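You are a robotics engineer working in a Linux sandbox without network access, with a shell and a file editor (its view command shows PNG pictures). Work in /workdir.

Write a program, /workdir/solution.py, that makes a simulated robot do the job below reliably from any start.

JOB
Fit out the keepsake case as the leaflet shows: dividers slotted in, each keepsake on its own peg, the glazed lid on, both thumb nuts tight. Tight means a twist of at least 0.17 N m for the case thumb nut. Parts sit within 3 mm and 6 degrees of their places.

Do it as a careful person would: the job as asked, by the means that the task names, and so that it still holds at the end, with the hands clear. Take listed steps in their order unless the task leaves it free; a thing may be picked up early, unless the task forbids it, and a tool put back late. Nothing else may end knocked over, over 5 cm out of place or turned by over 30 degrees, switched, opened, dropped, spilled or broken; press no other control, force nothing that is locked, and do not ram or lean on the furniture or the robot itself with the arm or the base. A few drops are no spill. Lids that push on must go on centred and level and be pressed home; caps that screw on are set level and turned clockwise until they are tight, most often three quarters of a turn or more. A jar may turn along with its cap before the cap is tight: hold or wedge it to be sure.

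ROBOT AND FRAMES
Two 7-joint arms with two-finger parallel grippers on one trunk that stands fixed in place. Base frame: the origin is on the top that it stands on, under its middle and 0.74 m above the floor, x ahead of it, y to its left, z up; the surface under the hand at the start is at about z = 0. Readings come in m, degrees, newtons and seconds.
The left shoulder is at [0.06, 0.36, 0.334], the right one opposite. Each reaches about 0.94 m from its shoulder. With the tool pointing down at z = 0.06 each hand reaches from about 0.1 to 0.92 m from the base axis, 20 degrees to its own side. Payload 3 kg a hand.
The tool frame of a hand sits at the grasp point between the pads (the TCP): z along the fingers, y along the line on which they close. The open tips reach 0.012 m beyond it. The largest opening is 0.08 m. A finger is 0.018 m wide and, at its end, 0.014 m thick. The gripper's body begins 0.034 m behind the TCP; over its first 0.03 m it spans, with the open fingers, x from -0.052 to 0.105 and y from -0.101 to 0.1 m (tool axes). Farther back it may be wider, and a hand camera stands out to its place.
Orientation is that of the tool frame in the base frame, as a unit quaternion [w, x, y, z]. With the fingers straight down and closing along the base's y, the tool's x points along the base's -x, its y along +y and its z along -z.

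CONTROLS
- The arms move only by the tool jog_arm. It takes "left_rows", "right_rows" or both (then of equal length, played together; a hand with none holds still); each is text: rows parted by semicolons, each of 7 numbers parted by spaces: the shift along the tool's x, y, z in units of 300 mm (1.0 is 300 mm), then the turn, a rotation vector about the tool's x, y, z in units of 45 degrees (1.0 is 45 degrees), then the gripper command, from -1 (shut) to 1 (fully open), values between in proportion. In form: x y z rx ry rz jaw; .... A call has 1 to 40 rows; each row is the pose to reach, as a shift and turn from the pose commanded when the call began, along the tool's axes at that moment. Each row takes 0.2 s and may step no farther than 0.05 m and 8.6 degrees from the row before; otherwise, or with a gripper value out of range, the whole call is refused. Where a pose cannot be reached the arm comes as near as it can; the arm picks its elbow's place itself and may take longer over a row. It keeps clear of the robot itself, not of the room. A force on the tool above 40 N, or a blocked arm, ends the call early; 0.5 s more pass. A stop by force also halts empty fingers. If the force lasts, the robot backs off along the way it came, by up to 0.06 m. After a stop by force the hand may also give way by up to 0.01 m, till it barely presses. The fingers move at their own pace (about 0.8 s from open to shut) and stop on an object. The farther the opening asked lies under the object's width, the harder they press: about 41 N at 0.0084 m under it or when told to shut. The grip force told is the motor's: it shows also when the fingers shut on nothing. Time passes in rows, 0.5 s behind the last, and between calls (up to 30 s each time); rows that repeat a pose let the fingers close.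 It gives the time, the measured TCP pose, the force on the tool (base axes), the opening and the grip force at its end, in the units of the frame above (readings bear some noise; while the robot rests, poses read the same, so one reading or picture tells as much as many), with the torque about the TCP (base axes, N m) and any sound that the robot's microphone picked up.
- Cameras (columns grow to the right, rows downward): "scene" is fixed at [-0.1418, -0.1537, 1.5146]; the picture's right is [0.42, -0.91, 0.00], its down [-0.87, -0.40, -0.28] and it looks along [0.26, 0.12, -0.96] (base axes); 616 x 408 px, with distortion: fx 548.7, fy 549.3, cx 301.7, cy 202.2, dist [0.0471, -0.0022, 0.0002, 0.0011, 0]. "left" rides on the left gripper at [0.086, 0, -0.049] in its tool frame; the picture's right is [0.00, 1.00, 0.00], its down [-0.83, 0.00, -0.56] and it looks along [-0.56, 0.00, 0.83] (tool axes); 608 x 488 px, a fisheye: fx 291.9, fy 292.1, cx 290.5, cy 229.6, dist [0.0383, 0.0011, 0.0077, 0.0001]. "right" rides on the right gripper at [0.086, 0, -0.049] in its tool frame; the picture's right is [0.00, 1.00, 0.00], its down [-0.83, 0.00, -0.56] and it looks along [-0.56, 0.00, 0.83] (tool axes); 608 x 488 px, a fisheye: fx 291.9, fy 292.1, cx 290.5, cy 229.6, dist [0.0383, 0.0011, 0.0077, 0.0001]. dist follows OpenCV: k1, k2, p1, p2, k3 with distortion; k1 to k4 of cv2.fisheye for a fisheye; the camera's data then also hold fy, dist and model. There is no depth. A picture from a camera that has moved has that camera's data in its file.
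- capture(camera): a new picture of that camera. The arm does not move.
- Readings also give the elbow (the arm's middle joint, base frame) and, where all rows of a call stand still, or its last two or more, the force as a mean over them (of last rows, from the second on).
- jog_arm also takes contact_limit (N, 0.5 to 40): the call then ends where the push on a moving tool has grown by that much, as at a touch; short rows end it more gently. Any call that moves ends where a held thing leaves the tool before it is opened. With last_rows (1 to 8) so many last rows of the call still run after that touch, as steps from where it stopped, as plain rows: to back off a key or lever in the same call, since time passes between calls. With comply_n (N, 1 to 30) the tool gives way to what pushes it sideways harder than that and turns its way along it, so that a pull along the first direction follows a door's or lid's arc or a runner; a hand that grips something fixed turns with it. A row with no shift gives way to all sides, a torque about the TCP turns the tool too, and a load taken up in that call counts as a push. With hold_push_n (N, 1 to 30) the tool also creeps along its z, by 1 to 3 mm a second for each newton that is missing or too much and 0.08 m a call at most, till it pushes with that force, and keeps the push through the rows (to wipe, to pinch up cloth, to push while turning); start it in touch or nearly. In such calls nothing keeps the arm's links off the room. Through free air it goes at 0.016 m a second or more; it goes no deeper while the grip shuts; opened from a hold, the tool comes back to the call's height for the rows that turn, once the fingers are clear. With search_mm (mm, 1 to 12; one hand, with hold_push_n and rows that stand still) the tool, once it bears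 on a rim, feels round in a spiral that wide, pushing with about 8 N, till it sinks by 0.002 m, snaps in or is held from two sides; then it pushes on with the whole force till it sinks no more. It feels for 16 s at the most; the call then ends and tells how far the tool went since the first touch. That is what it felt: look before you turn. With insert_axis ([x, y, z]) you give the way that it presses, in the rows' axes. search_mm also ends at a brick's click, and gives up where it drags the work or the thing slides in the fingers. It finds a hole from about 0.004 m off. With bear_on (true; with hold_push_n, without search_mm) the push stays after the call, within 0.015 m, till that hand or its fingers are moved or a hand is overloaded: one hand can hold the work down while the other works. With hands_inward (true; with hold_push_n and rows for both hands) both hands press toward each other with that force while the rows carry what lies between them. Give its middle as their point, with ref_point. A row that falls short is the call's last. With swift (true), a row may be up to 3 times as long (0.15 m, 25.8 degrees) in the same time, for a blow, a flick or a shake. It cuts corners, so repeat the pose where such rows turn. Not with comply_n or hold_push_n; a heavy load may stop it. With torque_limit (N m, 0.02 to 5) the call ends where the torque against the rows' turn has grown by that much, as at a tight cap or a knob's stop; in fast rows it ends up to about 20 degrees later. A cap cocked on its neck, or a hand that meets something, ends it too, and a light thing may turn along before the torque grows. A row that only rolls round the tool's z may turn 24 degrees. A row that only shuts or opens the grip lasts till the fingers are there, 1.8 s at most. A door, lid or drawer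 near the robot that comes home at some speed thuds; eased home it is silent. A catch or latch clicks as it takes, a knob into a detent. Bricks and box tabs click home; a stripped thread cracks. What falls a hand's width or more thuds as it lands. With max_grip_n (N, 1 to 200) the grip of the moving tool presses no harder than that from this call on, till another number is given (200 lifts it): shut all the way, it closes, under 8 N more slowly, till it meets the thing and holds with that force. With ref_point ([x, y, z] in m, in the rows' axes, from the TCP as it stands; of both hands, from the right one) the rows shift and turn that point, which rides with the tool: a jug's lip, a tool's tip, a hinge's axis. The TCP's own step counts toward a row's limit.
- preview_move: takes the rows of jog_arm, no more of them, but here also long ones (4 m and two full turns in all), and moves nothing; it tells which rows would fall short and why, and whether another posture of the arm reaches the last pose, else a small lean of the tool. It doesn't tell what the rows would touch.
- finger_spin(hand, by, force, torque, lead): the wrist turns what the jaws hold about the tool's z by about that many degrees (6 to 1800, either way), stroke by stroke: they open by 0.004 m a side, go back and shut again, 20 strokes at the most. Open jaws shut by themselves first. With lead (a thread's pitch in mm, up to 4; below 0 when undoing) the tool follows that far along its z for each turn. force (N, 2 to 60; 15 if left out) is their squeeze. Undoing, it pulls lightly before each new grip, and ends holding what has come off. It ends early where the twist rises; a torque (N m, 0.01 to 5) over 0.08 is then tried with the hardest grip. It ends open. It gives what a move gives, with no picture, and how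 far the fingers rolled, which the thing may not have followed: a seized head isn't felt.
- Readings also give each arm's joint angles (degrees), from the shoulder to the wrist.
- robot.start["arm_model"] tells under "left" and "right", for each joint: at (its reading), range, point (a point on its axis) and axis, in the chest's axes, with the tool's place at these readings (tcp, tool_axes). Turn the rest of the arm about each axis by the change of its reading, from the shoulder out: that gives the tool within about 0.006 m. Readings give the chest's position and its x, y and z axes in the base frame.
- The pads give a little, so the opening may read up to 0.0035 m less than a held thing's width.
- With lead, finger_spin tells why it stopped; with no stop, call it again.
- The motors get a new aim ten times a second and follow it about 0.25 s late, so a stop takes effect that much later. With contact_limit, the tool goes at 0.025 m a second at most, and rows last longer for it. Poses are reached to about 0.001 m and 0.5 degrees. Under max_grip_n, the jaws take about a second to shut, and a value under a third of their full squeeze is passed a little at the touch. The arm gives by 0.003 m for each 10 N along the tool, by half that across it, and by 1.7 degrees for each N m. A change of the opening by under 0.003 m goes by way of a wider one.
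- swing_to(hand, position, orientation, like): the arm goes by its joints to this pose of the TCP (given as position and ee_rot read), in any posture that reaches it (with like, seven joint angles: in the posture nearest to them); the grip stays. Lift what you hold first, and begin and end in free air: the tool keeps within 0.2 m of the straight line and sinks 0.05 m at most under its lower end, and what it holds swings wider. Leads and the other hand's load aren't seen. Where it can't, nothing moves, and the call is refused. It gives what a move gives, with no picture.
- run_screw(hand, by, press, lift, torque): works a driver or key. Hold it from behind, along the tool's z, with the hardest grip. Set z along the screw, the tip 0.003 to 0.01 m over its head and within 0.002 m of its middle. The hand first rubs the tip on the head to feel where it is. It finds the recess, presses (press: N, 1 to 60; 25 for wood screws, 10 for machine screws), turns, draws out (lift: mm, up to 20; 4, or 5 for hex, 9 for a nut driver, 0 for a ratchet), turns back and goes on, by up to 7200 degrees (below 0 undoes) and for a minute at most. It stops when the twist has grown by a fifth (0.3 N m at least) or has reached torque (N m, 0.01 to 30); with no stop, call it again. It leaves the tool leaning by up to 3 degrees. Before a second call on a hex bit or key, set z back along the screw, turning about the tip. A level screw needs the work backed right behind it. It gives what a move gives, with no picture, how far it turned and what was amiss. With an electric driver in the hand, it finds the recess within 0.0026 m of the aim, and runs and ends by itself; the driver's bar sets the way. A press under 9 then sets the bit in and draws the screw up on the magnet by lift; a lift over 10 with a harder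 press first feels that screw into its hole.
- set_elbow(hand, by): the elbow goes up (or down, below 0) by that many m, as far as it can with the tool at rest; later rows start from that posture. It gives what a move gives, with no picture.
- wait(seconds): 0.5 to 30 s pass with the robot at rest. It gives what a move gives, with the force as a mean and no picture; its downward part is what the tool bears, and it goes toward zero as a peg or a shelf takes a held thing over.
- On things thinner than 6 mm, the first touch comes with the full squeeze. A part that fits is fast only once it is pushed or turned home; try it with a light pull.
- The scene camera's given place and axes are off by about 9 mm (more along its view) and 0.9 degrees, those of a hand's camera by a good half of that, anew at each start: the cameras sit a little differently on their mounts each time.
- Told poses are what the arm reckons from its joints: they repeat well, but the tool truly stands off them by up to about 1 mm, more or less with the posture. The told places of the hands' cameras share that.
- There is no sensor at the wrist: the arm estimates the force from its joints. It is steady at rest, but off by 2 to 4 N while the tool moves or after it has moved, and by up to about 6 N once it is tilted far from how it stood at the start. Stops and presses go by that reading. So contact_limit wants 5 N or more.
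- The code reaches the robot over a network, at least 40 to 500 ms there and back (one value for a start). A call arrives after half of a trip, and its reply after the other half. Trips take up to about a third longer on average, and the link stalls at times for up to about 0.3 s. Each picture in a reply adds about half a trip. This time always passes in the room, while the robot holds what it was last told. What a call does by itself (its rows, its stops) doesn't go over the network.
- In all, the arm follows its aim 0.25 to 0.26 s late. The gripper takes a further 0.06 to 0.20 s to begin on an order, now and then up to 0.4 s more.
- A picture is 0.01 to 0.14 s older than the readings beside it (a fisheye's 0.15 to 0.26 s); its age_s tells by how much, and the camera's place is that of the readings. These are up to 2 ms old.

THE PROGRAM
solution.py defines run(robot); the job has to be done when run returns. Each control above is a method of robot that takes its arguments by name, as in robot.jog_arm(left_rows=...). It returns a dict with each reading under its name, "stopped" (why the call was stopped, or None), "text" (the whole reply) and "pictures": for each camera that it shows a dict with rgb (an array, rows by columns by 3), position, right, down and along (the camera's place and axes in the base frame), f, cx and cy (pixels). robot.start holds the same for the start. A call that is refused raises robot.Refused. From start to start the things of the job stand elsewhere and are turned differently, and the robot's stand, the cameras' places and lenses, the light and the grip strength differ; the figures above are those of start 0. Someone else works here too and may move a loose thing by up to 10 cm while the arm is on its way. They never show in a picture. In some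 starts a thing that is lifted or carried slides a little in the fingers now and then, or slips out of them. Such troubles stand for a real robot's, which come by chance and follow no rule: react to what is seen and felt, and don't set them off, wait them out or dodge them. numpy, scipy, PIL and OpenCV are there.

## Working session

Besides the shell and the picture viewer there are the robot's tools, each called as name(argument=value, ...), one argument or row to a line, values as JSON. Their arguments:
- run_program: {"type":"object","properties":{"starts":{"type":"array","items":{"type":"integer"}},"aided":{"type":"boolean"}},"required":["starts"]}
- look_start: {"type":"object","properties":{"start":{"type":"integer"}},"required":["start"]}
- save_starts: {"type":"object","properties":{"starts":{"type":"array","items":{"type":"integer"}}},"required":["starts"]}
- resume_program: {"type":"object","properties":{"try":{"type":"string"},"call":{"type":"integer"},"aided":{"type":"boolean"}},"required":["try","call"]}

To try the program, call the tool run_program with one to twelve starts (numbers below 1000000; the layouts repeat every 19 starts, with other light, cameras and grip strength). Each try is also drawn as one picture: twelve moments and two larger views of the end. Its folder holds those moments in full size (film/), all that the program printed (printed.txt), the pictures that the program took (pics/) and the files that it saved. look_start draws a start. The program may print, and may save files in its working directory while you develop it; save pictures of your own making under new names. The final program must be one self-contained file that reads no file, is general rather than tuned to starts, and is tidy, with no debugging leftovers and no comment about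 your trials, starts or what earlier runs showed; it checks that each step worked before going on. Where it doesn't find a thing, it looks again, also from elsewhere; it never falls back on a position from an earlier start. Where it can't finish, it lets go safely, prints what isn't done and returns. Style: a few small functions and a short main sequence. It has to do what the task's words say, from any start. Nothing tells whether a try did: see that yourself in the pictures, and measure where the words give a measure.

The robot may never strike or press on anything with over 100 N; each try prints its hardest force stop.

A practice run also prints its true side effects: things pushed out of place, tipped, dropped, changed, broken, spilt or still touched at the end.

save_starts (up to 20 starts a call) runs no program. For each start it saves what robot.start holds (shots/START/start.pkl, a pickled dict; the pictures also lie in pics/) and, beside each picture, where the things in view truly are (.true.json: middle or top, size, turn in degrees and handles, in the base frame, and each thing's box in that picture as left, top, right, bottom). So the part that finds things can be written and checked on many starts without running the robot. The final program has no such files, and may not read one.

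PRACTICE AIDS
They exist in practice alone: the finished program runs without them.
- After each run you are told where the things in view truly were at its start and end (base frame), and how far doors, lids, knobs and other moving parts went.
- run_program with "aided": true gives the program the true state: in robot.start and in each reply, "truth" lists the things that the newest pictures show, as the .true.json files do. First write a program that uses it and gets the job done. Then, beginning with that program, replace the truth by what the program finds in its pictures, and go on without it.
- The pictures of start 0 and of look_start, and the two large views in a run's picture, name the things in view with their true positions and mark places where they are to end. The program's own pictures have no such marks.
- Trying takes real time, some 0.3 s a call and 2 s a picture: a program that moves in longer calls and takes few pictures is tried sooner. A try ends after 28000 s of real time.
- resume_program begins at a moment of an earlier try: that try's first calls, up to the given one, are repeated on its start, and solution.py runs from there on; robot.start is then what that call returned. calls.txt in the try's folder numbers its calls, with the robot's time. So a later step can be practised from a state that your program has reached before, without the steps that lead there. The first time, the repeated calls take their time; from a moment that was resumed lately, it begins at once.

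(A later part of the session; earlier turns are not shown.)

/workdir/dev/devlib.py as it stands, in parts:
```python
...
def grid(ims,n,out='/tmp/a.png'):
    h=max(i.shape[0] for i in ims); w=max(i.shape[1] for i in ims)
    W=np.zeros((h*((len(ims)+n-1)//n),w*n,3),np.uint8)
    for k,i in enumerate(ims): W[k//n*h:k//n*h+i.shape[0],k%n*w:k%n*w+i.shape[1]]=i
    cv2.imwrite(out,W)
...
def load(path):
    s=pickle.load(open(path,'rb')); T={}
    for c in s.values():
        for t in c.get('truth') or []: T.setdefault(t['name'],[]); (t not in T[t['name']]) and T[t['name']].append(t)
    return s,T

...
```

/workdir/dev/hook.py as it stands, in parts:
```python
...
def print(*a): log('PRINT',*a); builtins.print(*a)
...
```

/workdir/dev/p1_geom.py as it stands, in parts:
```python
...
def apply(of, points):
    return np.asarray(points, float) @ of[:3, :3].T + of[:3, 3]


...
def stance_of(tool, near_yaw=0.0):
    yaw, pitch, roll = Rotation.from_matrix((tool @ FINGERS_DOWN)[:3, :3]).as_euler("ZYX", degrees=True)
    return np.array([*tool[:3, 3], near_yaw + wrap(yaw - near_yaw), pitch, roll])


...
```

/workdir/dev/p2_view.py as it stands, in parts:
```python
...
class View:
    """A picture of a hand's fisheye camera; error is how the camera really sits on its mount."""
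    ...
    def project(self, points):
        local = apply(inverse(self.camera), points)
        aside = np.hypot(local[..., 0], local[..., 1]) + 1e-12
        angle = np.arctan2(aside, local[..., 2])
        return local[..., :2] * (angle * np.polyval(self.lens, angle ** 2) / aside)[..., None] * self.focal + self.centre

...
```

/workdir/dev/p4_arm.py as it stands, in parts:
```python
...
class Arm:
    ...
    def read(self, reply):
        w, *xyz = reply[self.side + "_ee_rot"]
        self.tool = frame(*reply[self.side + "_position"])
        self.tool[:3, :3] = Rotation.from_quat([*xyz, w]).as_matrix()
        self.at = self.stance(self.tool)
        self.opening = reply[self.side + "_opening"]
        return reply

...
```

```bash
cd /workdir/runs; grep -v make_out 017_start6/log.txt | awk '{n=substr($1,2)+0} n>626' | grep -v "search \(thumb\|lid\|thread\|table\|bottle\|chess\|toy\|painted\)" | cut -c1-200 | sed 's/| .*\(.\{60\}\)$/| ..\1/' | head -60; grep " search " 017_start0/log.txt | head -16 | cut -c1-200; cat 017_start4/calls.txt | sed -n '392,397p' | cut -c1-300
```

```text
#628 t1248 lower left 3.7 lag [-0.5, 0.4, 3.7, -0.1] F [2.1, 0.5, -0.2] | 
#634 t1255 check_seat at [461.0, 290.0, 28.0] err [1.3, 2.2, 0.0] tilt 0/0 fit [1.5, 0.1, 0.9, -0.0, 0.4, 0.0] | 0.76/87
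#634 t1255 ===== pine cone cpu 387
#636 t1261 approach left [418.5, -222.2, 134.2, -90.0, -0.0, -0.0] direct True | 
#638 t1262 close_look BAD at [419.0, -218.0, 17.0] err [0.7, 3.7, -1.9] tilt 178/0 | 0.72/125 111:0.79/148 63:0.80/150 178:0.89/102
#640 t1279 approach left [326.8, -213.0, 89.3, -181.9, 51.3, 1.6] direct False | 
#642 t1280 close_look BAD at [416.0, -221.0, 18.0] err [-2.5, 1.0, -0.5] tilt 179/0 | 0.75/106 96:0.46/167 100:0.45/167 179:0.91/102
#648 t1288 close_in BAD at [419.0, -222.0, 11.0] err [1.2, 0.3, -7.6] tilt 179/0 | 179:0.71/161 179:0.90/60 179:0.63/248 179:0.73/88
#651 t1294 take width 24.8 in hand [-14.5, -0.1, 3.8, -42.1, -41.4, -148.8] | ..6/167 100:0.45/167 179:0.91/102 179:0.71/161 179:0.90/60 179
#653 t1295 look_at_load change [0.8, -0.0, -2.2, 0.0, -0.5, -0.6] BAD at [419.0, -220.0, 33.0] err [0.9, 0.6, -5.0] tilt 179/0 | 179:0.79/70
#657 t1307 lower left 1.0 lag [-0.6, 0.0, 1.0, 0.4] F [2.9, 0.6, -1.4] | 
#660 t1311 set_down BAD at [359.0, -220.0, 13.0] err [-59.2, 0.6, -25.3] tilt 100/0 | 
#662 t1315 approach left [339.1, -232.3, 127.3, -149.5, 10.8, 0.0] direct False | 
#664 t1316 TRUTH-CHANGE pine cone [0.418, -0.221, 0.038] -> [0.368, -0.215, 0.011] tilt 103
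#664 t1316 close_look BAD at [364.0, -218.0, 18.0] err [-3.7, -3.0, 7.4] tilt 0/103 | 0.78/78 93:0.78/167 92:0.63/170 177:0.68/101
#666 t1320 approach left [364.5, -218.0, 134.9, -104.5, -0.0, 0.0] direct True | 
#668 t1322 close_look at [368.0, -216.0, 11.0] err [0.2, -1.0, -0.2] tilt 107/103 | 0.63/126 96:0.76/167 107:0.83/169 172:0.71/102
#670 t1327 approach left [399.9, -199.2, 122.1, -151.5, -17.2, 0.0] direct False | 
#672 t1328 close_look at [371.0, -214.0, 14.0] err [2.8, 0.5, 3.0] tilt 98/103 | 0.60/167 98:0.86/167 91:0.65/167 175:0.72/166
#672 t1328 take TROUBLE the pictures disagree on how it rests 0.78/78 93:0.78/167 92:0.63/170 177:0.68/101 0.63/126 96:0.76/167 107:0.83/169 172:0.71/102 0.60/167 98:0.86/167 91:0.65/167 175:0.72/166
#672 t1328 PRINT pine cone: the pictures disagree on how it rests
#701 t1372 search pine cone at [368.0, -216.0, 10.0] err [0.1, -0.9, -0.8] tilt 104/103 | 0.63/603 96:0.46/722 104:0.96/731 167:0.80/552
#703 t1406 approach right [394.6, -200.8, 123.1, 30.8, 14.6, 0.0] direct False | 
#705 t1408 close_look at [368.0, -215.0, 9.0] err [0.3, -0.5, -1.8] tilt 101/103 | 0.73/79 101:0.83/167 94:0.52/193 178:0.50/106
#711 t1415 close_in TROUBLE it is not where it was 104:0.71/333 104:0.62/168 102:0.58/453 102:0.38/119
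#711 t1415 take TROUBLE it is not where it was 0.73/79 101:0.83/167 94:0.52/193 178:0.50/106 104:0.71/333 104:0.62/168 102:0.58/453 102:0.38/119
#711 t1415 PRINT pine cone: it is not where it was
#740 t1452 search pine cone at [368.0, -216.0, 10.0] err [0.1, -1.1, -1.1] tilt 105/103 | 0.61/609 80:0.60/729 105:0.97/761 167:0.70/598
#742 t1488 approach left [395.7, -199.4, 122.3, -149.1, -15.4, 0.0] direct False | 
#744 t1490 close_look at [370.0, -215.0, 13.0] err [1.7, 0.1, 1.9] tilt 99/103 | 0.60/169 94:0.57/167 99:0.84/167 173:0.68/167
#750 t1498 close_in at [368.0, -216.0, 11.0] err [-0.0, -0.7, 0.2] tilt 104/103 | 102:0.73/331 102:0.64/165 104:0.66/480 104:0.54/148
#753 t1504 take width 24.8 in hand [20.3, 0.0, -6.9, -1.9, 87.6, 178.0] | ..0.68/167 102:0.73/331 102:0.64/165 104:0.66/480 104:0.54/148
#755 t1505 look_at_load change [-0.8, -0.4, 0.5, -0.0, -0.3, -1.7] at [368.0, -215.0, 32.0] err [0.2, 0.7, -0.0] tilt 104/103 | 104:0.64/115
#759 t1515 lower left 0.8 lag [0.5, 0.0, 0.8, 0.0] F [2.8, 0.0, -1.0] | 
#762 t1519 set_down BAD at [420.0, -199.0, 13.0] err [52.5, 16.8, -18.7] tilt 88/103 | 
#764 t1524 approach left [418.6, -141.0, 115.8, -88.2, -29.0, 0.0] direct False | 
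#766 t1526 TRUTH-CHANGE pine cone [0.368, -0.216, 0.032] -> [0.421, -0.197, 0.012] tilt 103
#766 t1526 close_look BAD at [422.0, -202.0, 15.0] err [0.7, -5.4, 2.7] tilt 82/103 | 0.49/167 92:0.59/150 82:0.63/144 172:0.64/166
#769 t1542 approach right [420.9, -257.6, 118.9, 90.8, -27.3, 0.0] direct False | 
#771 t1543 close_look BAD at [421.0, -206.0, 15.0] err [-0.1, -9.4, 3.3] tilt 78/103 | 0.57/169 100:0.70/103 78:0.82/126 171:0.73/166
#777 t1551 close_in BAD at [421.0, -205.0, 14.0] err [0.3, -8.1, 1.7] tilt 82/103 | 79:0.67/205 79:0.59/78 82:0.52/285 82:0.46/80
#780 t1556 take width 24.6 in hand [17.2, 2.1, -19.6, 179.6, 58.7, -5.2] | ..03 78:0.82/126 171:0.73/166 79:0.67/205 79:0.59/78 82:0.52/2
#782 t1558 look_at_load change [-0.3, 0.9, 3.1, 0.0, 2.0, -0.2] BAD at [421.0, -208.0, 34.0] err [1.3, -12.1, 1.7] tilt 84/103 | 84:0.54/65
#786 t1567 lower left 8.0 lag [0.2, 0.8, 8.0, 0.2] F [-2.4, 0.4, 1.9] | 
#789 t1572 set_down BAD at [199.0, -217.0, 18.0] err [-221.4, -21.1, -13.5] tilt 0/103 | 
#792 t1588 approach left [199.9, -217.8, 135.5, -105.1, -0.0, 0.0] direct True | 
#794 t1589 TRUTH-CHANGE pine cone [0.42, -0.196, 0.032] -> [0.199, -0.22, 0.019] tilt 180
#794 t1589 close_look at [199.0, -219.0, 20.0] err [0.4, 0.9, 1.3] tilt 177/180 | 0.64/129 106:0.68/165 87:0.60/166 177:0.84/126
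#797 t1616 approach right [233.2, -132.1, 89.5, 68.8, 52.8, -0.2] direct False | 
#799 t1618 close_look at [199.0, -220.0, 21.0] err [0.3, 0.2, 1.7] tilt 178/180 | 0.54/126 110:0.56/167 76:0.45/155 178:0.85/102
#805 t1626 close_in TROUBLE it is not where it was 175:0.67/228 175:0.42/103 174:0.61/288 174:0.33/60
#805 t1626 take TROUBLE it is not where it was 0.64/129 106:0.68/165 87:0.60/166 177:0.84/126 0.54/126 110:0.56/167 76:0.45/155 178:0.85/102 175:0.67/228 175:0.42/103 174:0.61/288 174:0.33/60
#805 t1626 PRINT pine cone: it is not where it was
#834 t1667 search pine cone at [199.0, -221.0, 17.0] err [-0.4, -1.3, -1.7] tilt 178/180 | 0.83/562 112:0.82/521 83:0.67/632 178:0.99/562
#837 t1711 approach right [185.3, -131.3, 89.4, 98.4, 51.0, 0.0] direct False | 
#839 t1712 close_look at [199.0, -219.0, 21.0] err [0.2, 0.8, 2.3] tilt 179/180 | 0.44/122 114:0.67/167 98:0.57/162 179:0.76/104
#845 t1721 close_in at [199.0, -219.0, 21.0] err [0.4, 0.9, 1.8] tilt 172/180 | 173:0.62/192 173:0.50/104 172:0.63/311 172:0.52/84
#848 t1727 take width 25.0 in hand [-16.3, 0.4, 4.8, -0.1, -51.3, 178.7] | ..:0.76/104 173:0.62/192 173:0.50/104 172:0.63/311 172:0.52/84
#850 t1728 look_at_load change [-0.3, 0.8, -1.8, -0.0, -1.9, 0.7] at [200.0, -220.0, 42.0] err [1.1, -0.4, 3.9] tilt 174/179 | 174:0.75/75
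#854 t1741 lower left 0.4 lag [0.6, -0.0, 0.4, -0.0] F [-1.9, -0.5, 2.1] | 
#57 t68 search long divider BAD at [242.0, 100.0, 23.0] err [-47.4, -15.2, 1.2] tilt 0/0 | 0.67/917 0.69/921 0.51/896
#57 t68 search short divider at [196.0, 115.0, 22.0] err [-0.5, 0.5, -0.0] tilt 0/0 | 0.61/593 0.75/585 0.60/605 0.60/589
#57 t68 search short divider at [242.0, 195.0, 22.0] err [-0.4, 0.5, -0.1] tilt 0/0 | 0.61/593 0.60/605 0.60/589 0.73/498
#57 t68 search short divider BAD at [289.0, 154.0, 24.0] err [46.9, -41.4, 1.6] tilt 0/0 | 0.61/593 0.60/605 0.60/589 0.72/442
#57 t68 search lid at [368.0, 452.0, 17.0] err [-0.2, -0.0, 0.2] tilt 0/0 | 0.76/950 0.65/963 0.65/901
#57 t68 search urchin shell at [270.0, -251.0, 10.0] err [-1.4, 0.5, -0.6] tilt 0/0 | 0.82/479 79:0.83/535 81:0.77/656 178:0.80/489 13:0.81/478
#57 t68 search pine cone at [384.0, -62.0, 25.0] err [-1.4, -1.1, -3.0] tilt 0/0 | 0.77/546 102:0.51/769 105:0.52/722 175:0.70/516
#57 t68 search thread reel at [129.0, 74.0, 15.0] err [-2.5, 1.8, -1.1] tilt 0/0 | 0.62/470 88:0.56/652 99:0.53/631 35:0.73/396
#57 t68 search table bell at [296.0, -53.0, 26.0] err [-1.0, 0.1, -1.0] tilt 0/0 | 0.66/523 116:0.46/887 0.42/498 96:0.39/781 0.41/498
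#57 t68 search bottle cork BAD at [471.0, -225.0, 23.0] err [-1.1, -4.5, -4.0] tilt 15/0 | 0.68/384 85:0.59/465 78:0.64/381 169:0.67/321 15:0.76/295
#57 t68 search chess pawn at [401.0, -108.0, 27.0] err [-1.0, -0.5, -1.1] tilt 0/0 | 0.67/620 106:0.41/819 169:0.53/587
#57 t68 search toy lighthouse at [174.0, -193.0, 27.0] err [-1.7, 0.4, -1.4] tilt 0/0 | 0.83/515 13:0.81/421
#57 t68 search painted egg at [114.0, -96.0, 17.0] err [-1.1, 1.0, -0.5] tilt 0/0 | 0.96/435 96:0.72/577 81:0.54/505 176:0.98/414
#57 t68 search thumb nut at [452.0, -96.0, 12.0] err [-0.6, -0.8, -1.6] tilt 0/0 | 0.68/346 111:0.68/355 86:0.59/411 176:0.68/364 0.74/344 86:0.57/407 95:0.57/405 177:0.77/340
#57 t68 search thumb nut at [397.0, -191.0, 15.0] err [-2.9, -1.7, 0.7] tilt 0/0 | 0.68/346 111:0.68/355 86:0.59/411 176:0.68/364
#108 t171 search long divider at [289.0, 116.0, 23.0] err [-0.2, 1.4, 1.3] tilt 1/0 | 0.67/870
392 755.5 s jog_arm
393 756.0 s preview_move
394 760.5 s jog_arm
395 771.5 s preview_move
396 772.6 s jog_arm
397 773.8 s wait
```

```bash
cd /workdir/runs; ls 017_start4 017_start4/film; python - <<'E'
import json
for s in (4,):
    for t in json.load(open(f'/workdir/shots/{s}/pics/000_scene.true.json')) if True else []:
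        print(t if isinstance(t,str) else {k:t[k] for k in t if k in('name','centre','size','yaw','tilt')})
E
```

```text
017_start4:
calls.txt
film
film.png
log.txt
meta.pkl
pics
printed.txt
solution.py

017_start4/film:
00_0s.png
01_35s.png
02_60s.png
03_123s.png
04_189s.png
05_268s.png
06_339s.png
07_487s.png
08_684s.png
09_941s.png
10_1054s.png
11_1212s.png
time_s
things
```

```bash
cd /workdir/runs; python - <<'E'
import json,pickle
d=json.load(open('/workdir/shots/4/pics/000_scene.true.json'))
for t in d['things']: print({k:t[k] for k in t if k in('name','centre','size','yaw','tilt')})
E
sed -n '388,398p' 017_start4/calls.txt; grep -n "stopped in row" 017_start4/log.txt | sed -n '2,3p' | cut -c1-700; tail -5 017_start4/printed.txt
```

```text
{'name': 'keepsake case', 'centre': [0.4, 0.118, 0.046], 'size': [0.288, 0.148, 0.073], 'yaw': -90.0, 'tilt': 0}
{'name': 'long divider', 'centre': [0.282, 0.117, 0.022], 'size': [0.249, 0.004, 0.026], 'yaw': -90.0, 'tilt': 0}
{'name': 'short divider', 'centre': [0.235, 0.197, 0.022], 'size': [0.125, 0.004, 0.026], 'yaw': -90.0, 'tilt': 0}
{'name': 'short divider', 'centre': [0.236, 0.037, 0.022], 'size': [0.125, 0.004, 0.026], 'yaw': -90.0, 'tilt': 0}
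{'name': 'short divider', 'centre': [0.19, 0.117, 0.022], 'size': [0.125, 0.004, 0.026], 'yaw': -90.0, 'tilt': 0}
{'name': 'urchin shell', 'centre': [0.288, -0.12, 0.02], 'size': [0.03, 0.03, 0.022], 'yaw': -24.0, 'tilt': 0}
{'name': 'pine cone', 'centre': [0.226, -0.246, 0.019], 'size': [0.026, 0.026, 0.037], 'yaw': 101.0, 'tilt': 0}
{'name': 'thread reel', 'centre': [0.609, -0.151, 0.016], 'size': [0.026, 0.026, 0.032], 'yaw': -86.0, 'tilt': 0}
{'name': 'table bell', 'centre': [0.267, -0.19, 0.027], 'size': [0.028, 0.028, 0.036], 'yaw': -67.0, 'tilt': 0}
{'name': 'bottle cork', 'centre': [0.497, -0.197, 0.027], 'size': [0.027, 0.027, 0.035], 'yaw': 5.0, 'tilt': 0}
{'name': 'chess pawn', 'centre': [0.126, -0.012, 0.01], 'size': [0.026, 0.026, 0.038], 'yaw': 109.0, 'tilt': 99}
{'name': 'toy lighthouse', 'centre': [0.29, -0.268, 0.011], 'size': [0.024, 0.024, 0.038], 'yaw': 178.0, 'tilt': 92}
{'name': 'painted egg', 'centre': [0.378, -0.262, 0.017], 'size': [0.026, 0.026, 0.035], 'yaw': -126.0, 'tilt': 0}
{'name': 'glazed case lid', 'centre': [0.288, 0.401, 0.017], 'size': [0.288, 0.148, 0.016], 'yaw': -167.0, 'tilt': 0}
{'name': 'case thumb nut', 'centre': [0.089, 0.159, 0.005], 'size': [0.025, 0.025, 0.01], 'yaw': -177.0, 'tilt': 0}
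{'name': 'case thumb nut', 'centre': [0.091, -0.114, 0.005], 'size': [0.025, 0.025, 0.01], 'yaw': 21.0, 'tilt': 0}
388 716.0 s preview_move
389 717.9 s jog_arm
390 719.1 s wait
391 719.3 s capture
392 755.5 s jog_arm
393 756.0 s preview_move
394 760.5 s jog_arm
395 771.5 s preview_move
396 772.6 s jog_arm
397 773.8 s wait
398 776.1 s jog_arm
157:#394 t760 jog_arm STOP stopped in row 19 (right hand): the force on the tool passed its limit at 58 N (the readings are from after the stop); the commanded pose is now the measured one ['stopped in row 19 (right hand): the force on the tool passed its limit at 58 N (the readings are from after the stop); the commanded pose is now the measured one']
158:#396 t773 jog_arm STOP stopped in row 3 (right hand): the force on the tool passed its limit at 40 N (the readings are from after the stop); the commanded pose is now the measured one ['stopped in row 3 (right hand): the force on the tool passed its limit at 40 N (the readings are from after the stop); the commanded pose is now the measured one']
thread reel: no hand finds room to get there
thread reel: the right hand did not get through
thread reel: the right hand did not get through
thread reel: the right hand did not get through
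Stopped: the thread reel could not be put in its place. Not done: thread reel, table bell, bottle cork, chess pawn, toy lighthouse, painted egg, lid, thumb nut, thumb nut
```

View /workdir/runs/017_start4/film.png

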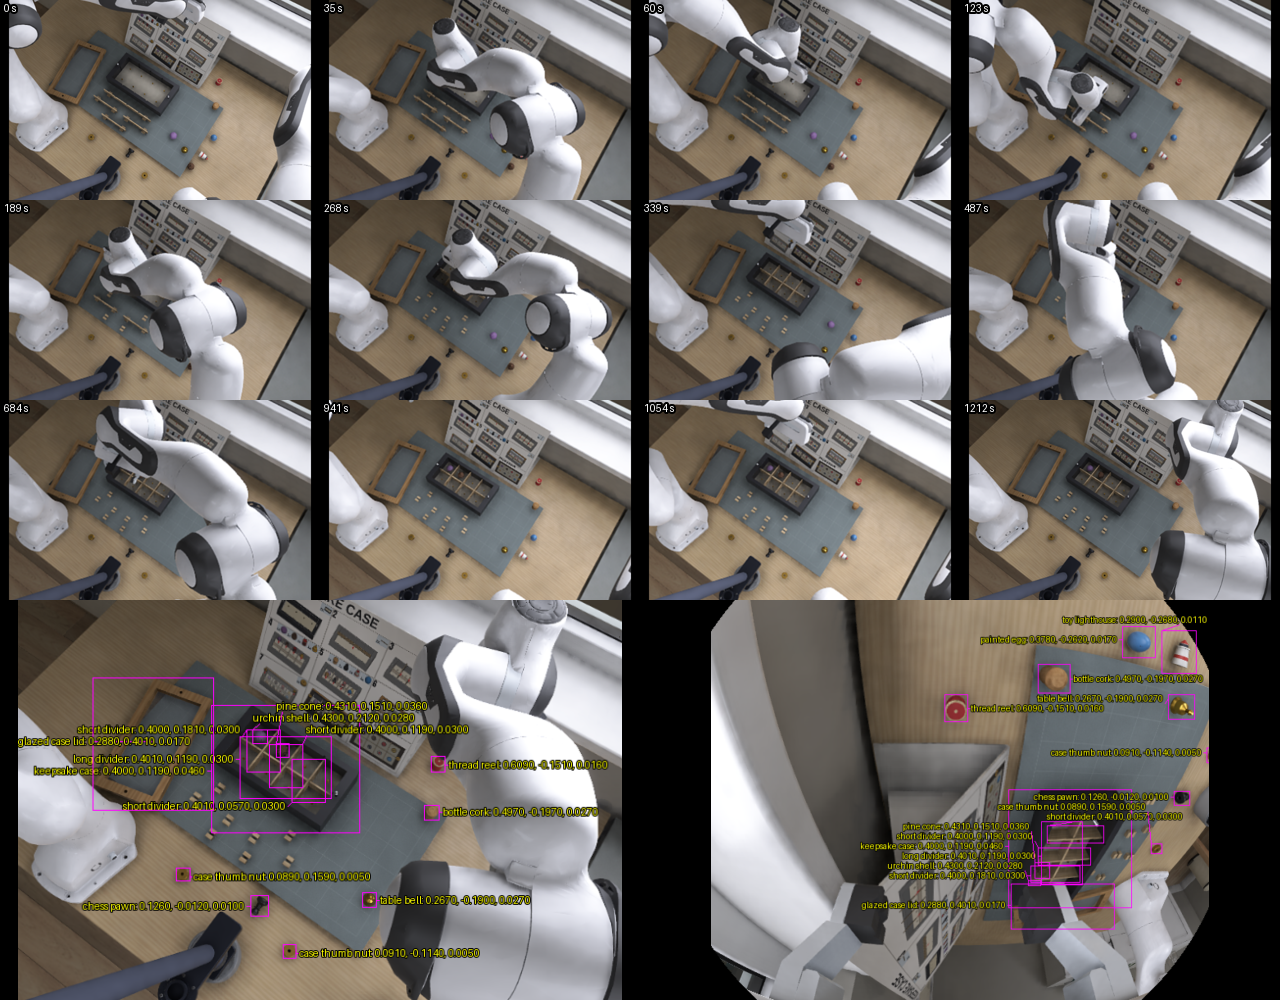

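```bash
cd /workdir/dev; python - <<'E'
from devlib import *
ims=[cv2.imread(f'/workdir/shots/{s}/pics/000_scene.png') for s in range(19)]
ims=[cv2.resize(i,(400,265),interpolation=cv2.INTER_AREA) for i in ims]
for k,i in enumerate(ims): cv2.putText(i,str(k),(4,20),0,.7,(0,255,255),2)
grid(ims,4)
for s in range(19):
    d=json.load(open(f'/workdir/shots/{s}/pics/000_scene.true.json'))['things']
    r=[t for t in d if t['size'][0]<.05]
    case=[t for t in d if t['name']=='keepsake case']; lid=[t for t in d if 'lid' in t['name']]; lo=[t for t in d if 'long' in t['name']]
    print(s,'long',lo and lo[0]['centre'][:2],'lid',lid and (lid[0]['centre'],lid[0]['yaw']),'far',[(t['name'][-5:],t['centre'][:2]) for t in r if t['centre'][0]>.52 or abs(t['centre'][1])>.3 or t['centre'][0]<.08])
E
```

```text
0 long [0.289, 0.115] lid ([0.368, 0.452, 0.017], -50.0) far []
1 long [0.289, 0.215] lid ([0.347, 0.475, 0.017], 0.0) far [(' bell', [0.601, -0.055]), (' pawn', [0.058, 0.069])]
2 long [0.289, 0.115] lid ([0.273, 0.393, 0.017], 173.0) far [(' cork', [0.576, -0.16])]
3 long [0.289, 0.115] lid ([0.304, 0.354, 0.017], 2.0) far []
4 long [0.282, 0.117] lid ([0.288, 0.401, 0.017], -167.0) far [(' reel', [0.609, -0.151])]
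5 long [0.289, 0.115] lid ([0.299, 0.461, 0.017], -27.0) far [(' bell', [0.613, -0.175])]
6 long [0.289, 0.215] lid ([0.3, 0.557, 0.017], 5.0) far [(' pawn', [0.58, -0.03]), ('d egg', [0.074, -0.038])]
7 long [0.289, 0.215] lid ([0.386, 0.544, 0.017], -64.0) far [('shell', [0.589, -0.084])]
8 long [0.289, 0.065] lid ([0.317, 0.34, 0.017], -16.0) far [(' reel', [0.272, -0.33]), (' cork', [0.435, -0.332]), ('house', [0.553, -0.254])]
9 long [0.289, 0.215] lid ([0.367, 0.503, 0.017], -176.0) far [(' bell', [0.597, -0.126])]
10 long [0.289, 0.215] lid ([0.347, 0.475, 0.017], 0.0) far [(' cork', [0.077, -0.127])]
11 long [0.289, 0.215] lid ([0.288, 0.536, 0.017], 150.0) far [(' cork', [0.55, -0.096])]
12 long [0.289, 0.115] lid ([0.339, 0.475, 0.016], -162.0) far [('shell', [0.537, -0.132]), (' cone', [0.078, -0.126]), (' bell', [0.366, -0.317])]
13 long [0.289, 0.165] lid ([0.294, 0.449, 0.017], 173.0) far [(' cone', [0.059, 0.061])]
14 long [0.289, 0.215] lid ([0.302, 0.529, 0.017], 130.0) far [(' cork', [0.53, -0.149])]
15 long [0.239, 0.065] lid ([0.264, 0.41, 0.017], -58.0) far [(' cone', [0.204, -0.317]), (' bell', [0.423, -0.353]), (' pawn', [0.052, -0.08]), ('d egg', [0.522, -0.259]), ('b nut', [0.316, -0.325]), ('b nut', [0.077, 0.196])]
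16 long [0.289, 0.115] lid ([0.36, 0.429, 0.017], 34.0) far [('shell', [0.605, -0.175])]
17 long [0.289, 0.215] lid ([0.346, 0.559, 0.017], -48.0) far [(' cone', [0.078, -0.054]), (' cork', [0.577, -0.054]), ('house', [0.55, -0.088])]
18 long [0.289, 0.015] lid ([0.356, 0.344, 0.017], -6.0) far [(' cone', [0.536, -0.261]), (' bell', [0.474, -0.321]), ('house', [0.254, -0.384])]
```

View /tmp/a.png

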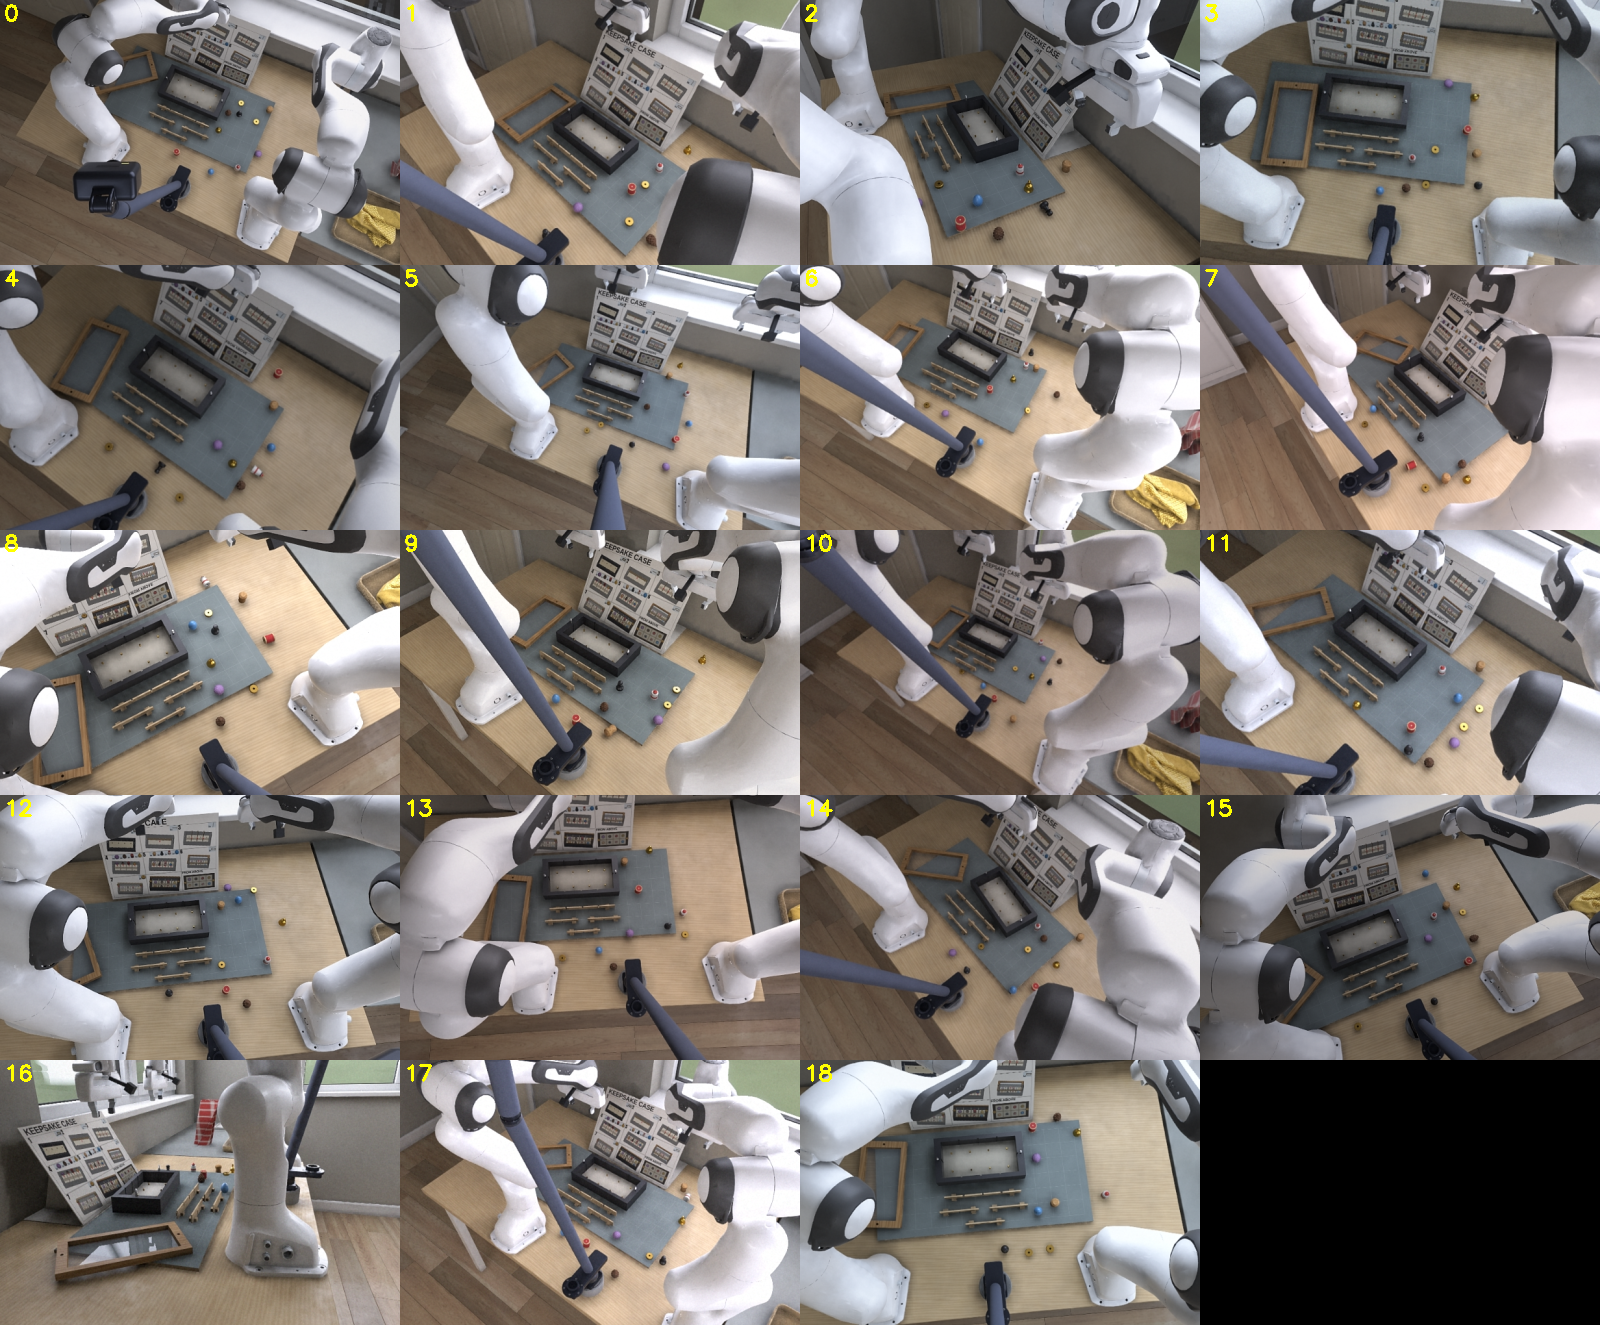

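```bash
cd /workdir/dev; cat >> devlib.py <<'E'

class Run:
    def __init__(s,name):
        s.dir=f'{D}/../runs/{name}'; m=pickle.load(open(s.dir+'/meta.pkl','rb')); s.shots=m['shots']; s.states=m['states']
        s.mounts=dict(zip(('left','right'),s.states[-1]['mounts'])) if s.states else {}
    def view(s,n,mount=None):
        c=dict(s.shots[n]); c['rgb']=cv2.imread(glob.glob(f"{s.dir}/pics/{n:03d}_{c['hand']}.png")[0])[...,::-1]
        v=View(c,c['opening'],s.mounts[c['hand']] if mount is None else mount); v.hand=c['hand']; v.n=n; v.truth=c['truth']; return v
def lines(view,segs,col=(0,255,0),sc=1):
    im=cv2.resize(np.uint8(view.image[...,::-1]),None,fx=sc,fy=sc,interpolation=cv2.INTER_CUBIC)
    for a,b in segs:
        p=np.linspace(a,b,40); q=view.project(p); ok=np.linalg.norm((q-view.centre)/view.focal,axis=1)<1.1
        for u in q[ok]: cv2.circle(im,tuple(np.round((u*sc+(sc-1)/2)*16).astype(int)),14,col,-1,cv2.LINE_AA,4)
    return np.ascontiguousarray(im[::-1,::-1])
E
python - <<'E'
from devlib import *
r=Run('017_start4'); print(sorted(r.shots)[:20]); print(r.states[0]['mat'][:3,3])
ims=[]
for n in sorted(r.shots)[:13]:
    v=r.view(n); print(n,v.hand,stance_of(v.tool).round(3))
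E
ls ../runs/017_start4/pics | head -5
```

```text
[8, 12, 16, 20, 24, 28, 33, 37, 41, 45, 49, 53, 57, 61, 64, 67, 74, 82, 87, 90]
[ 0.3404  0.1159 -0.0001]
000_left.json
000_left.png
000_right.json
000_right.png
000_scene.jsonTraceback (most recent call last):
  File "<stdin>", line 5, in <module>
  File "/workdir/dev/devlib.py", line 39, in view
    c=dict(s.shots[n]); c['rgb']=cv2.imread(glob.glob(f"{s.dir}/pics/{n:03d}_{c['hand']}.png")[0])[...,::-1]
                                            ~~~~~~~~~~~~~~~~~~~~~~~~~~~~~~~~~~~~~~~~~~~~~~~~~~^^^
IndexError: list index out of range
```

```bash
cd /workdir/dev; ls ../runs/017_start4/pics | sed -n '5,24p'; ls ../runs/017_start4/pics | wc -l; python - <<'E'
import pickle
m=pickle.load(open('/workdir/runs/017_start4/meta.pkl','rb')); print(len(m['shots']))
E
```

```text
000_scene.json
000_scene.png
010_right.json
010_right.png
015_right.json
015_right.png
019_right.json
019_right.png
024_right.json
024_right.png
029_right.json
029_right.png
034_right.json
034_right.png
040_left.json
040_left.png
045_left.json
045_left.png
049_left.json
049_left.png
222
108
```

```bash
cd /workdir/dev; python - <<'E'
import re
s=open('devlib.py').read()
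s=s.replace("""        s.mounts=dict(""","""        s.files=dict(zip(sorted(s.shots),sorted((f for f in glob.glob(s.dir+'/pics/*.png') if not os.path.basename(f).startswith('000')),key=lambda f:int(os.path.basename(f).split('_')[0]))[-len(s.shots):] ))
        s.mounts=dict(""")
s=s.replace("""cv2.imread(glob.glob(f"{s.dir}/pics/{n:03d}_{c['hand']}.png")[0])""","cv2.imread(s.files[n])")
open('devlib.py','w').write(s)
E
python - <<'E'
from devlib import *
r=Run('017_start4')
ims=[]
mat=r.states[0]['mat']; x0,y0=mat[:2,3]
L=r.states[0]['fix'][0][1]
segs=[(apply(L,[0,a,0]),apply(L,[0,a,.323])) for a in (-.21,.21)]+[(apply(L,[0,-.21,z]),apply(L,[0,.21,z])) for z in (0,.323)]
for n in sorted(r.shots)[:13]:
    v=r.view(n); print(n,v.hand,stance_of(v.tool).round(3))
    if n in (8,12,20,33,37,41): ims.append(lines(v,segs))
grid(ims,3)
E
```

```text
8 right [ 0.521 -0.15   0.3    0.057 24.807  0.127]
12 right [ 0.3   -0.08   0.299  9.841 34.997 -0.281]
16 right [ 0.301  0.12   0.3    9.828 34.977 -0.294]
20 right [ 0.443  0.128  0.2   -0.063 15.009  0.062]
24 right [ 0.414  0.128  0.12  -0.091 10.001  0.309]
28 right [ 0.403  0.174  0.125 89.623 -0.042 -0.063]
33 left [ 0.48   0.45   0.301  0.384 30.036  0.149]
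37 left [ 0.449  0.151  0.3   -0.013 24.97  -0.062]
41 left [ 0.3    0.001  0.3   -9.939 34.83  -0.112]
45 left [ 0.441  0.117  0.2    0.032 14.883  0.096]
49 left [0.41  0.117 0.12  0.069 9.939 0.   ]
53 left [  0.4     0.072   0.125 -89.985   0.024  -0.159]
57 left [ 0.401  0.162  0.125 69.966 -0.121 -0.027]
```

View /tmp/a.png

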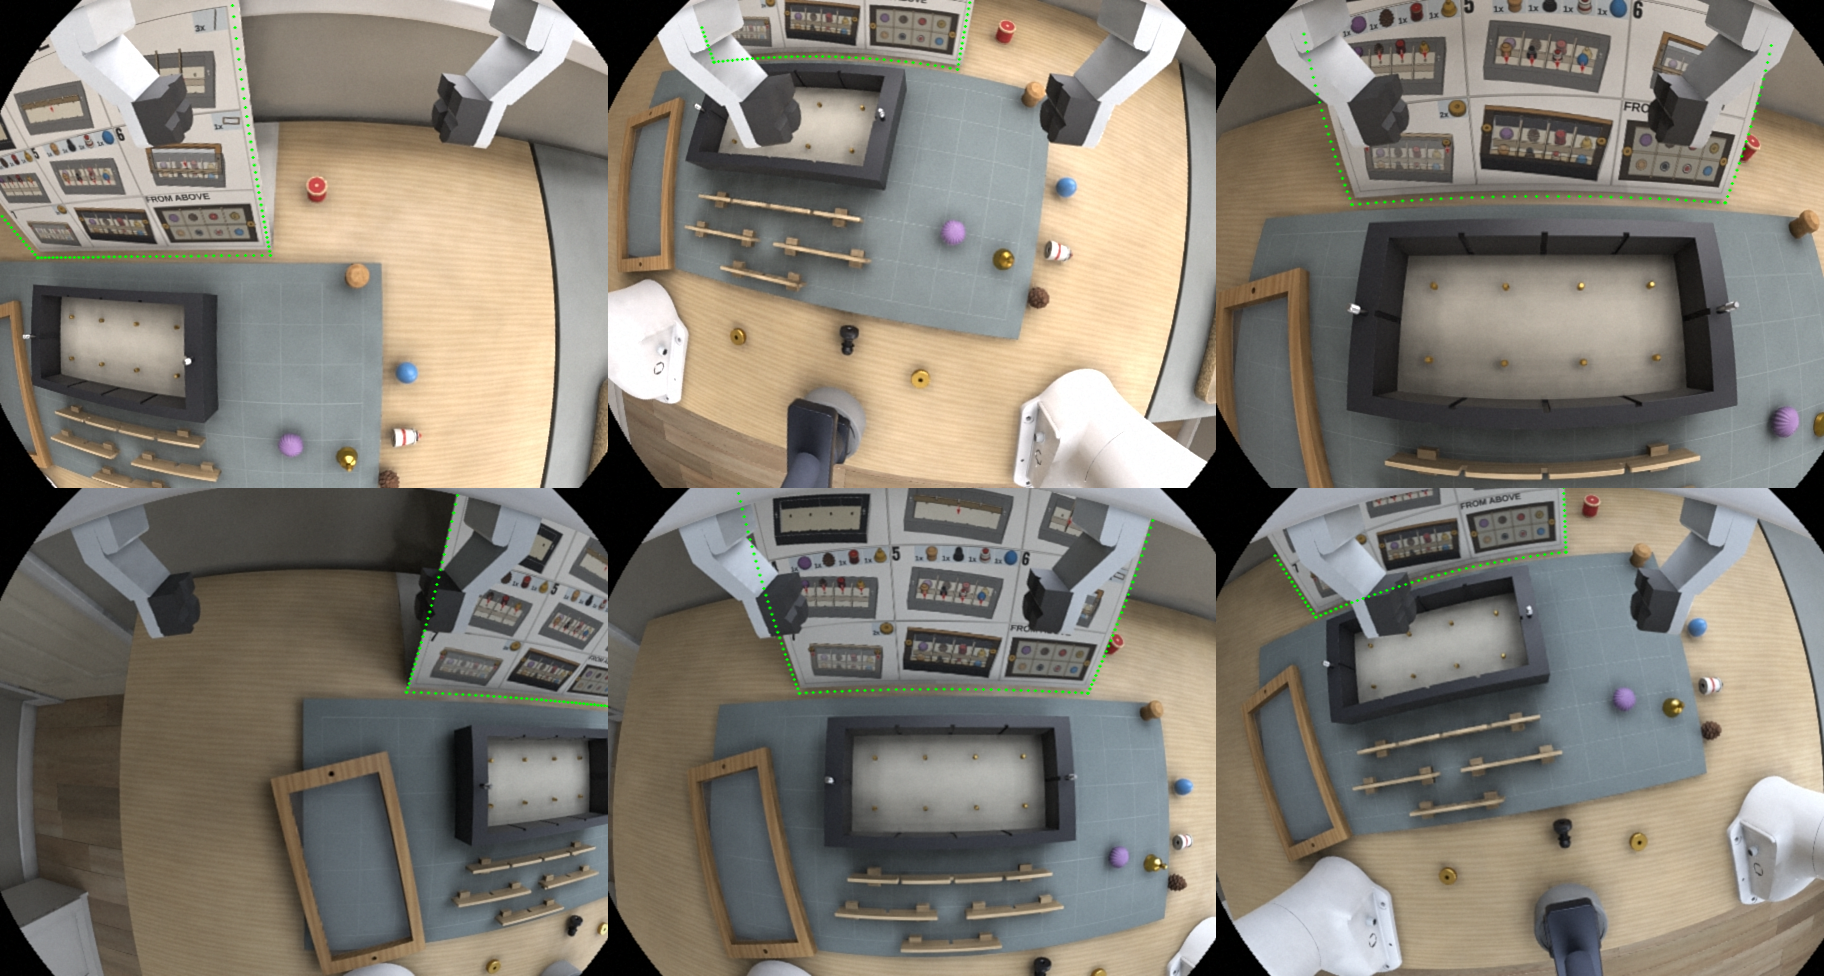

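```bash
cd /workdir/dev; cat > /tmp/w.py <<'E'
from devlib import *
r=Run('017_start4')
def ray(v,px):
    px=np.array([607,487])-px; d=(px-v.centre)/v.focal; t=np.linalg.norm(d); a=t
    for _ in range(20): a=t/np.polyval(v.lens,a*a)
    return v.camera[:3,3], v.camera[:3,:3]@np.r_[d/t*np.sin(a),np.cos(a)]
v=r.view(8)
for px in ([350,122],[290,122],[400,124]):
    o,d=ray(v,px); print('table edge',o-d*o[2]/d[2])
o,d=ray(v,[340,17]); print([(o+d*(z-o[2])/d[2]).round(3) for z in (.1,.15,.2)])
ims=[]
for s in (4,16,5,11):
    c=json.load(open(f'/workdir/shots/{s}/pics/000_scene.json')); im=cv2.resize(cv2.imread(f'/workdir/shots/{s}/pics/000_scene.png'),None,fx=1.5,fy=1.5)
    R=np.array([c['right'],c['down'],c['along']]); K=np.array([[c['f'],0,c['cx']],[0,c['fy'],c['cy']],[0,0,1]])
    T=json.load(open(f'/workdir/shots/{s}/pics/000_scene.true.json'))['things']; lx=[t for t in T if 'long' in t['name']][0]['centre'][0]
    for (dx,z),col in (((.44,0),(0,255,0)),((.42,.15),(0,0,255)),((.42,.18),(255,0,0))):
        p=np.linspace([lx+dx,-.6,z],[lx+dx,.3,z],40); q=cv2.projectPoints((p-c['position'])@R.T,np.zeros(3),np.zeros(3),K,np.array(c['dist']))[0][:,0]
        for u in q: cv2.circle(im,tuple((u*1.5).astype(int)),1,col,-1)
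    ims.append(im)
grid(ims,2)
E
PYTHONPATH=. python /tmp/w.py
```

```text
Traceback (most recent call last):
  File "/tmp/w.py", line 1, in <module>
    from devlib import *
  File "/workdir/dev/devlib.py", line 3, in <module>
    for f in sorted(glob.glob(D+'/p[0-9]_*.py')): exec(compile(open(f).read(),f,'exec'))
                                                  ~~~~^^^^^^^^^^^^^^^^^^^^^^^^^^^^^^^^^^
  File "/workdir/dev/p1_geom.py", line 11, in <module>
    import cv2
ModuleNotFoundError: No module named 'cv2'
```

View /tmp/a.png

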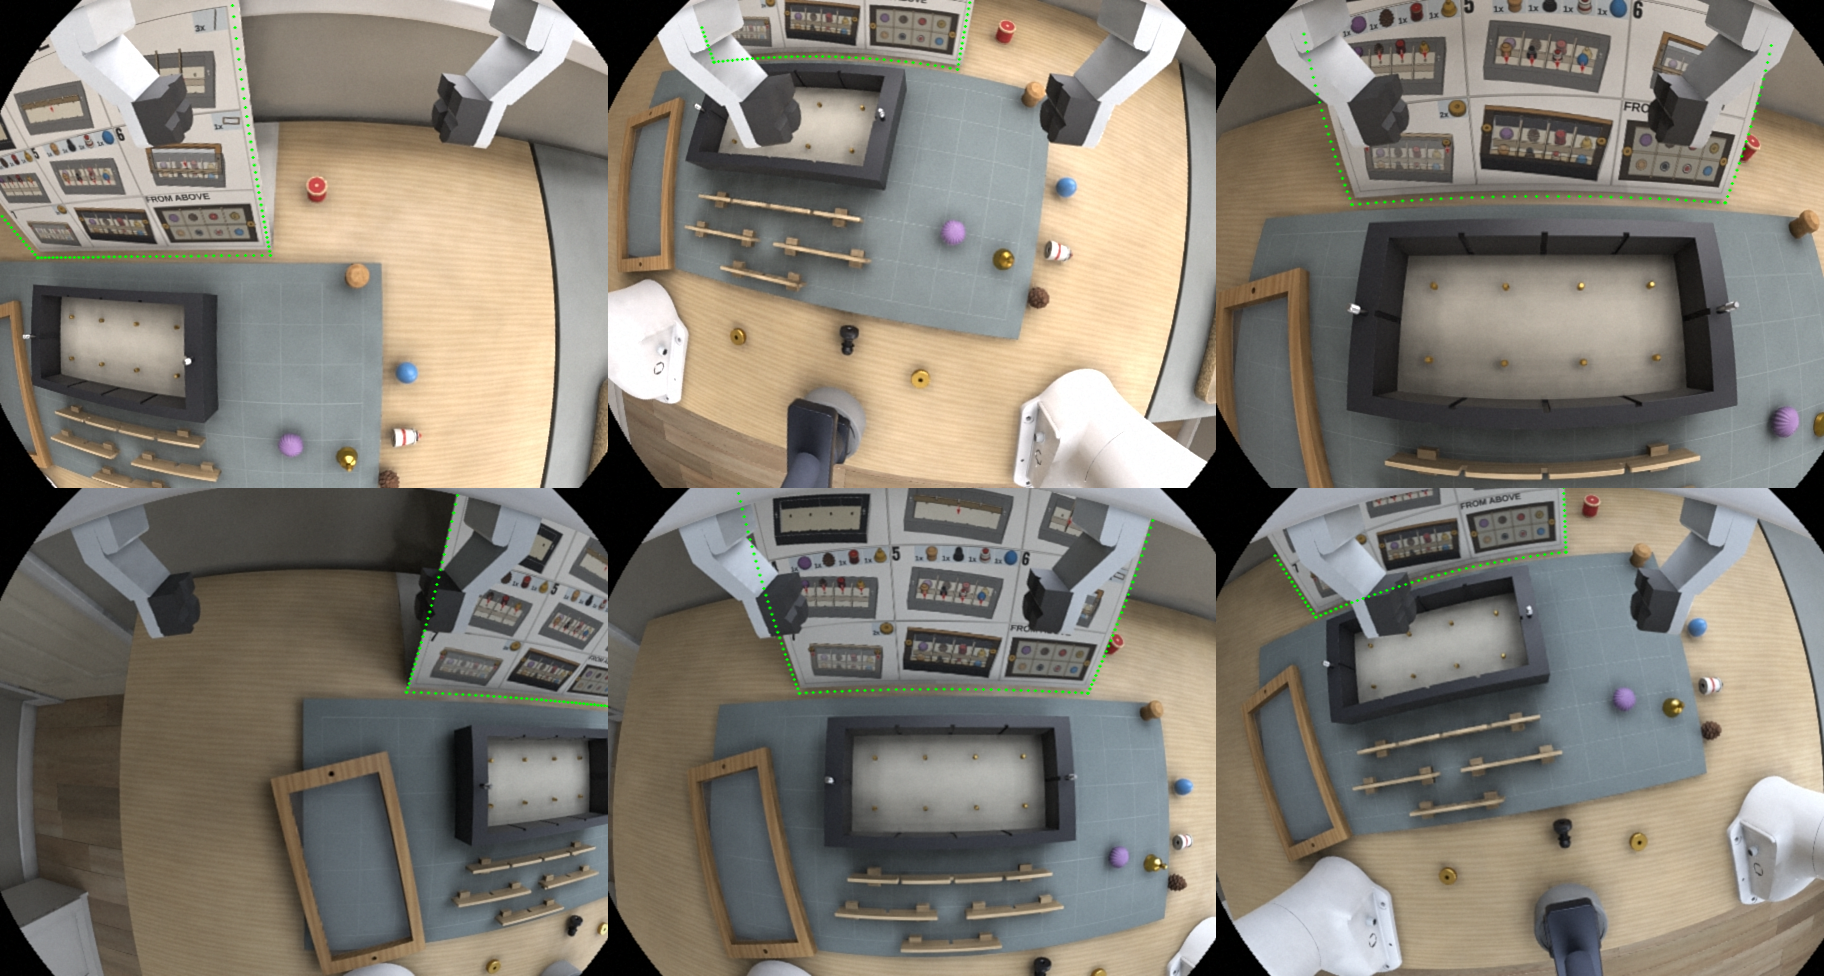

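```bash
cd /workdir/dev; python - < /tmp/w.py && python -c "
import cv2; i=cv2.imread('/tmp/a.png'); cv2.imwrite('/tmp/a.png',cv2.resize(i,None,fx=.75,fy=.75,interpolation=cv2.INTER_AREA))"
```

```text
table edge [ 0.7258 -0.2041  0.    ]
table edge [ 0.726  -0.1153  0.    ]
table edge [ 0.7264 -0.2808 -0.    ]
[array([ 0.846, -0.188,  0.1  ]), array([ 0.774, -0.181,  0.15 ]), array([ 0.701, -0.174,  0.2  ])]
```

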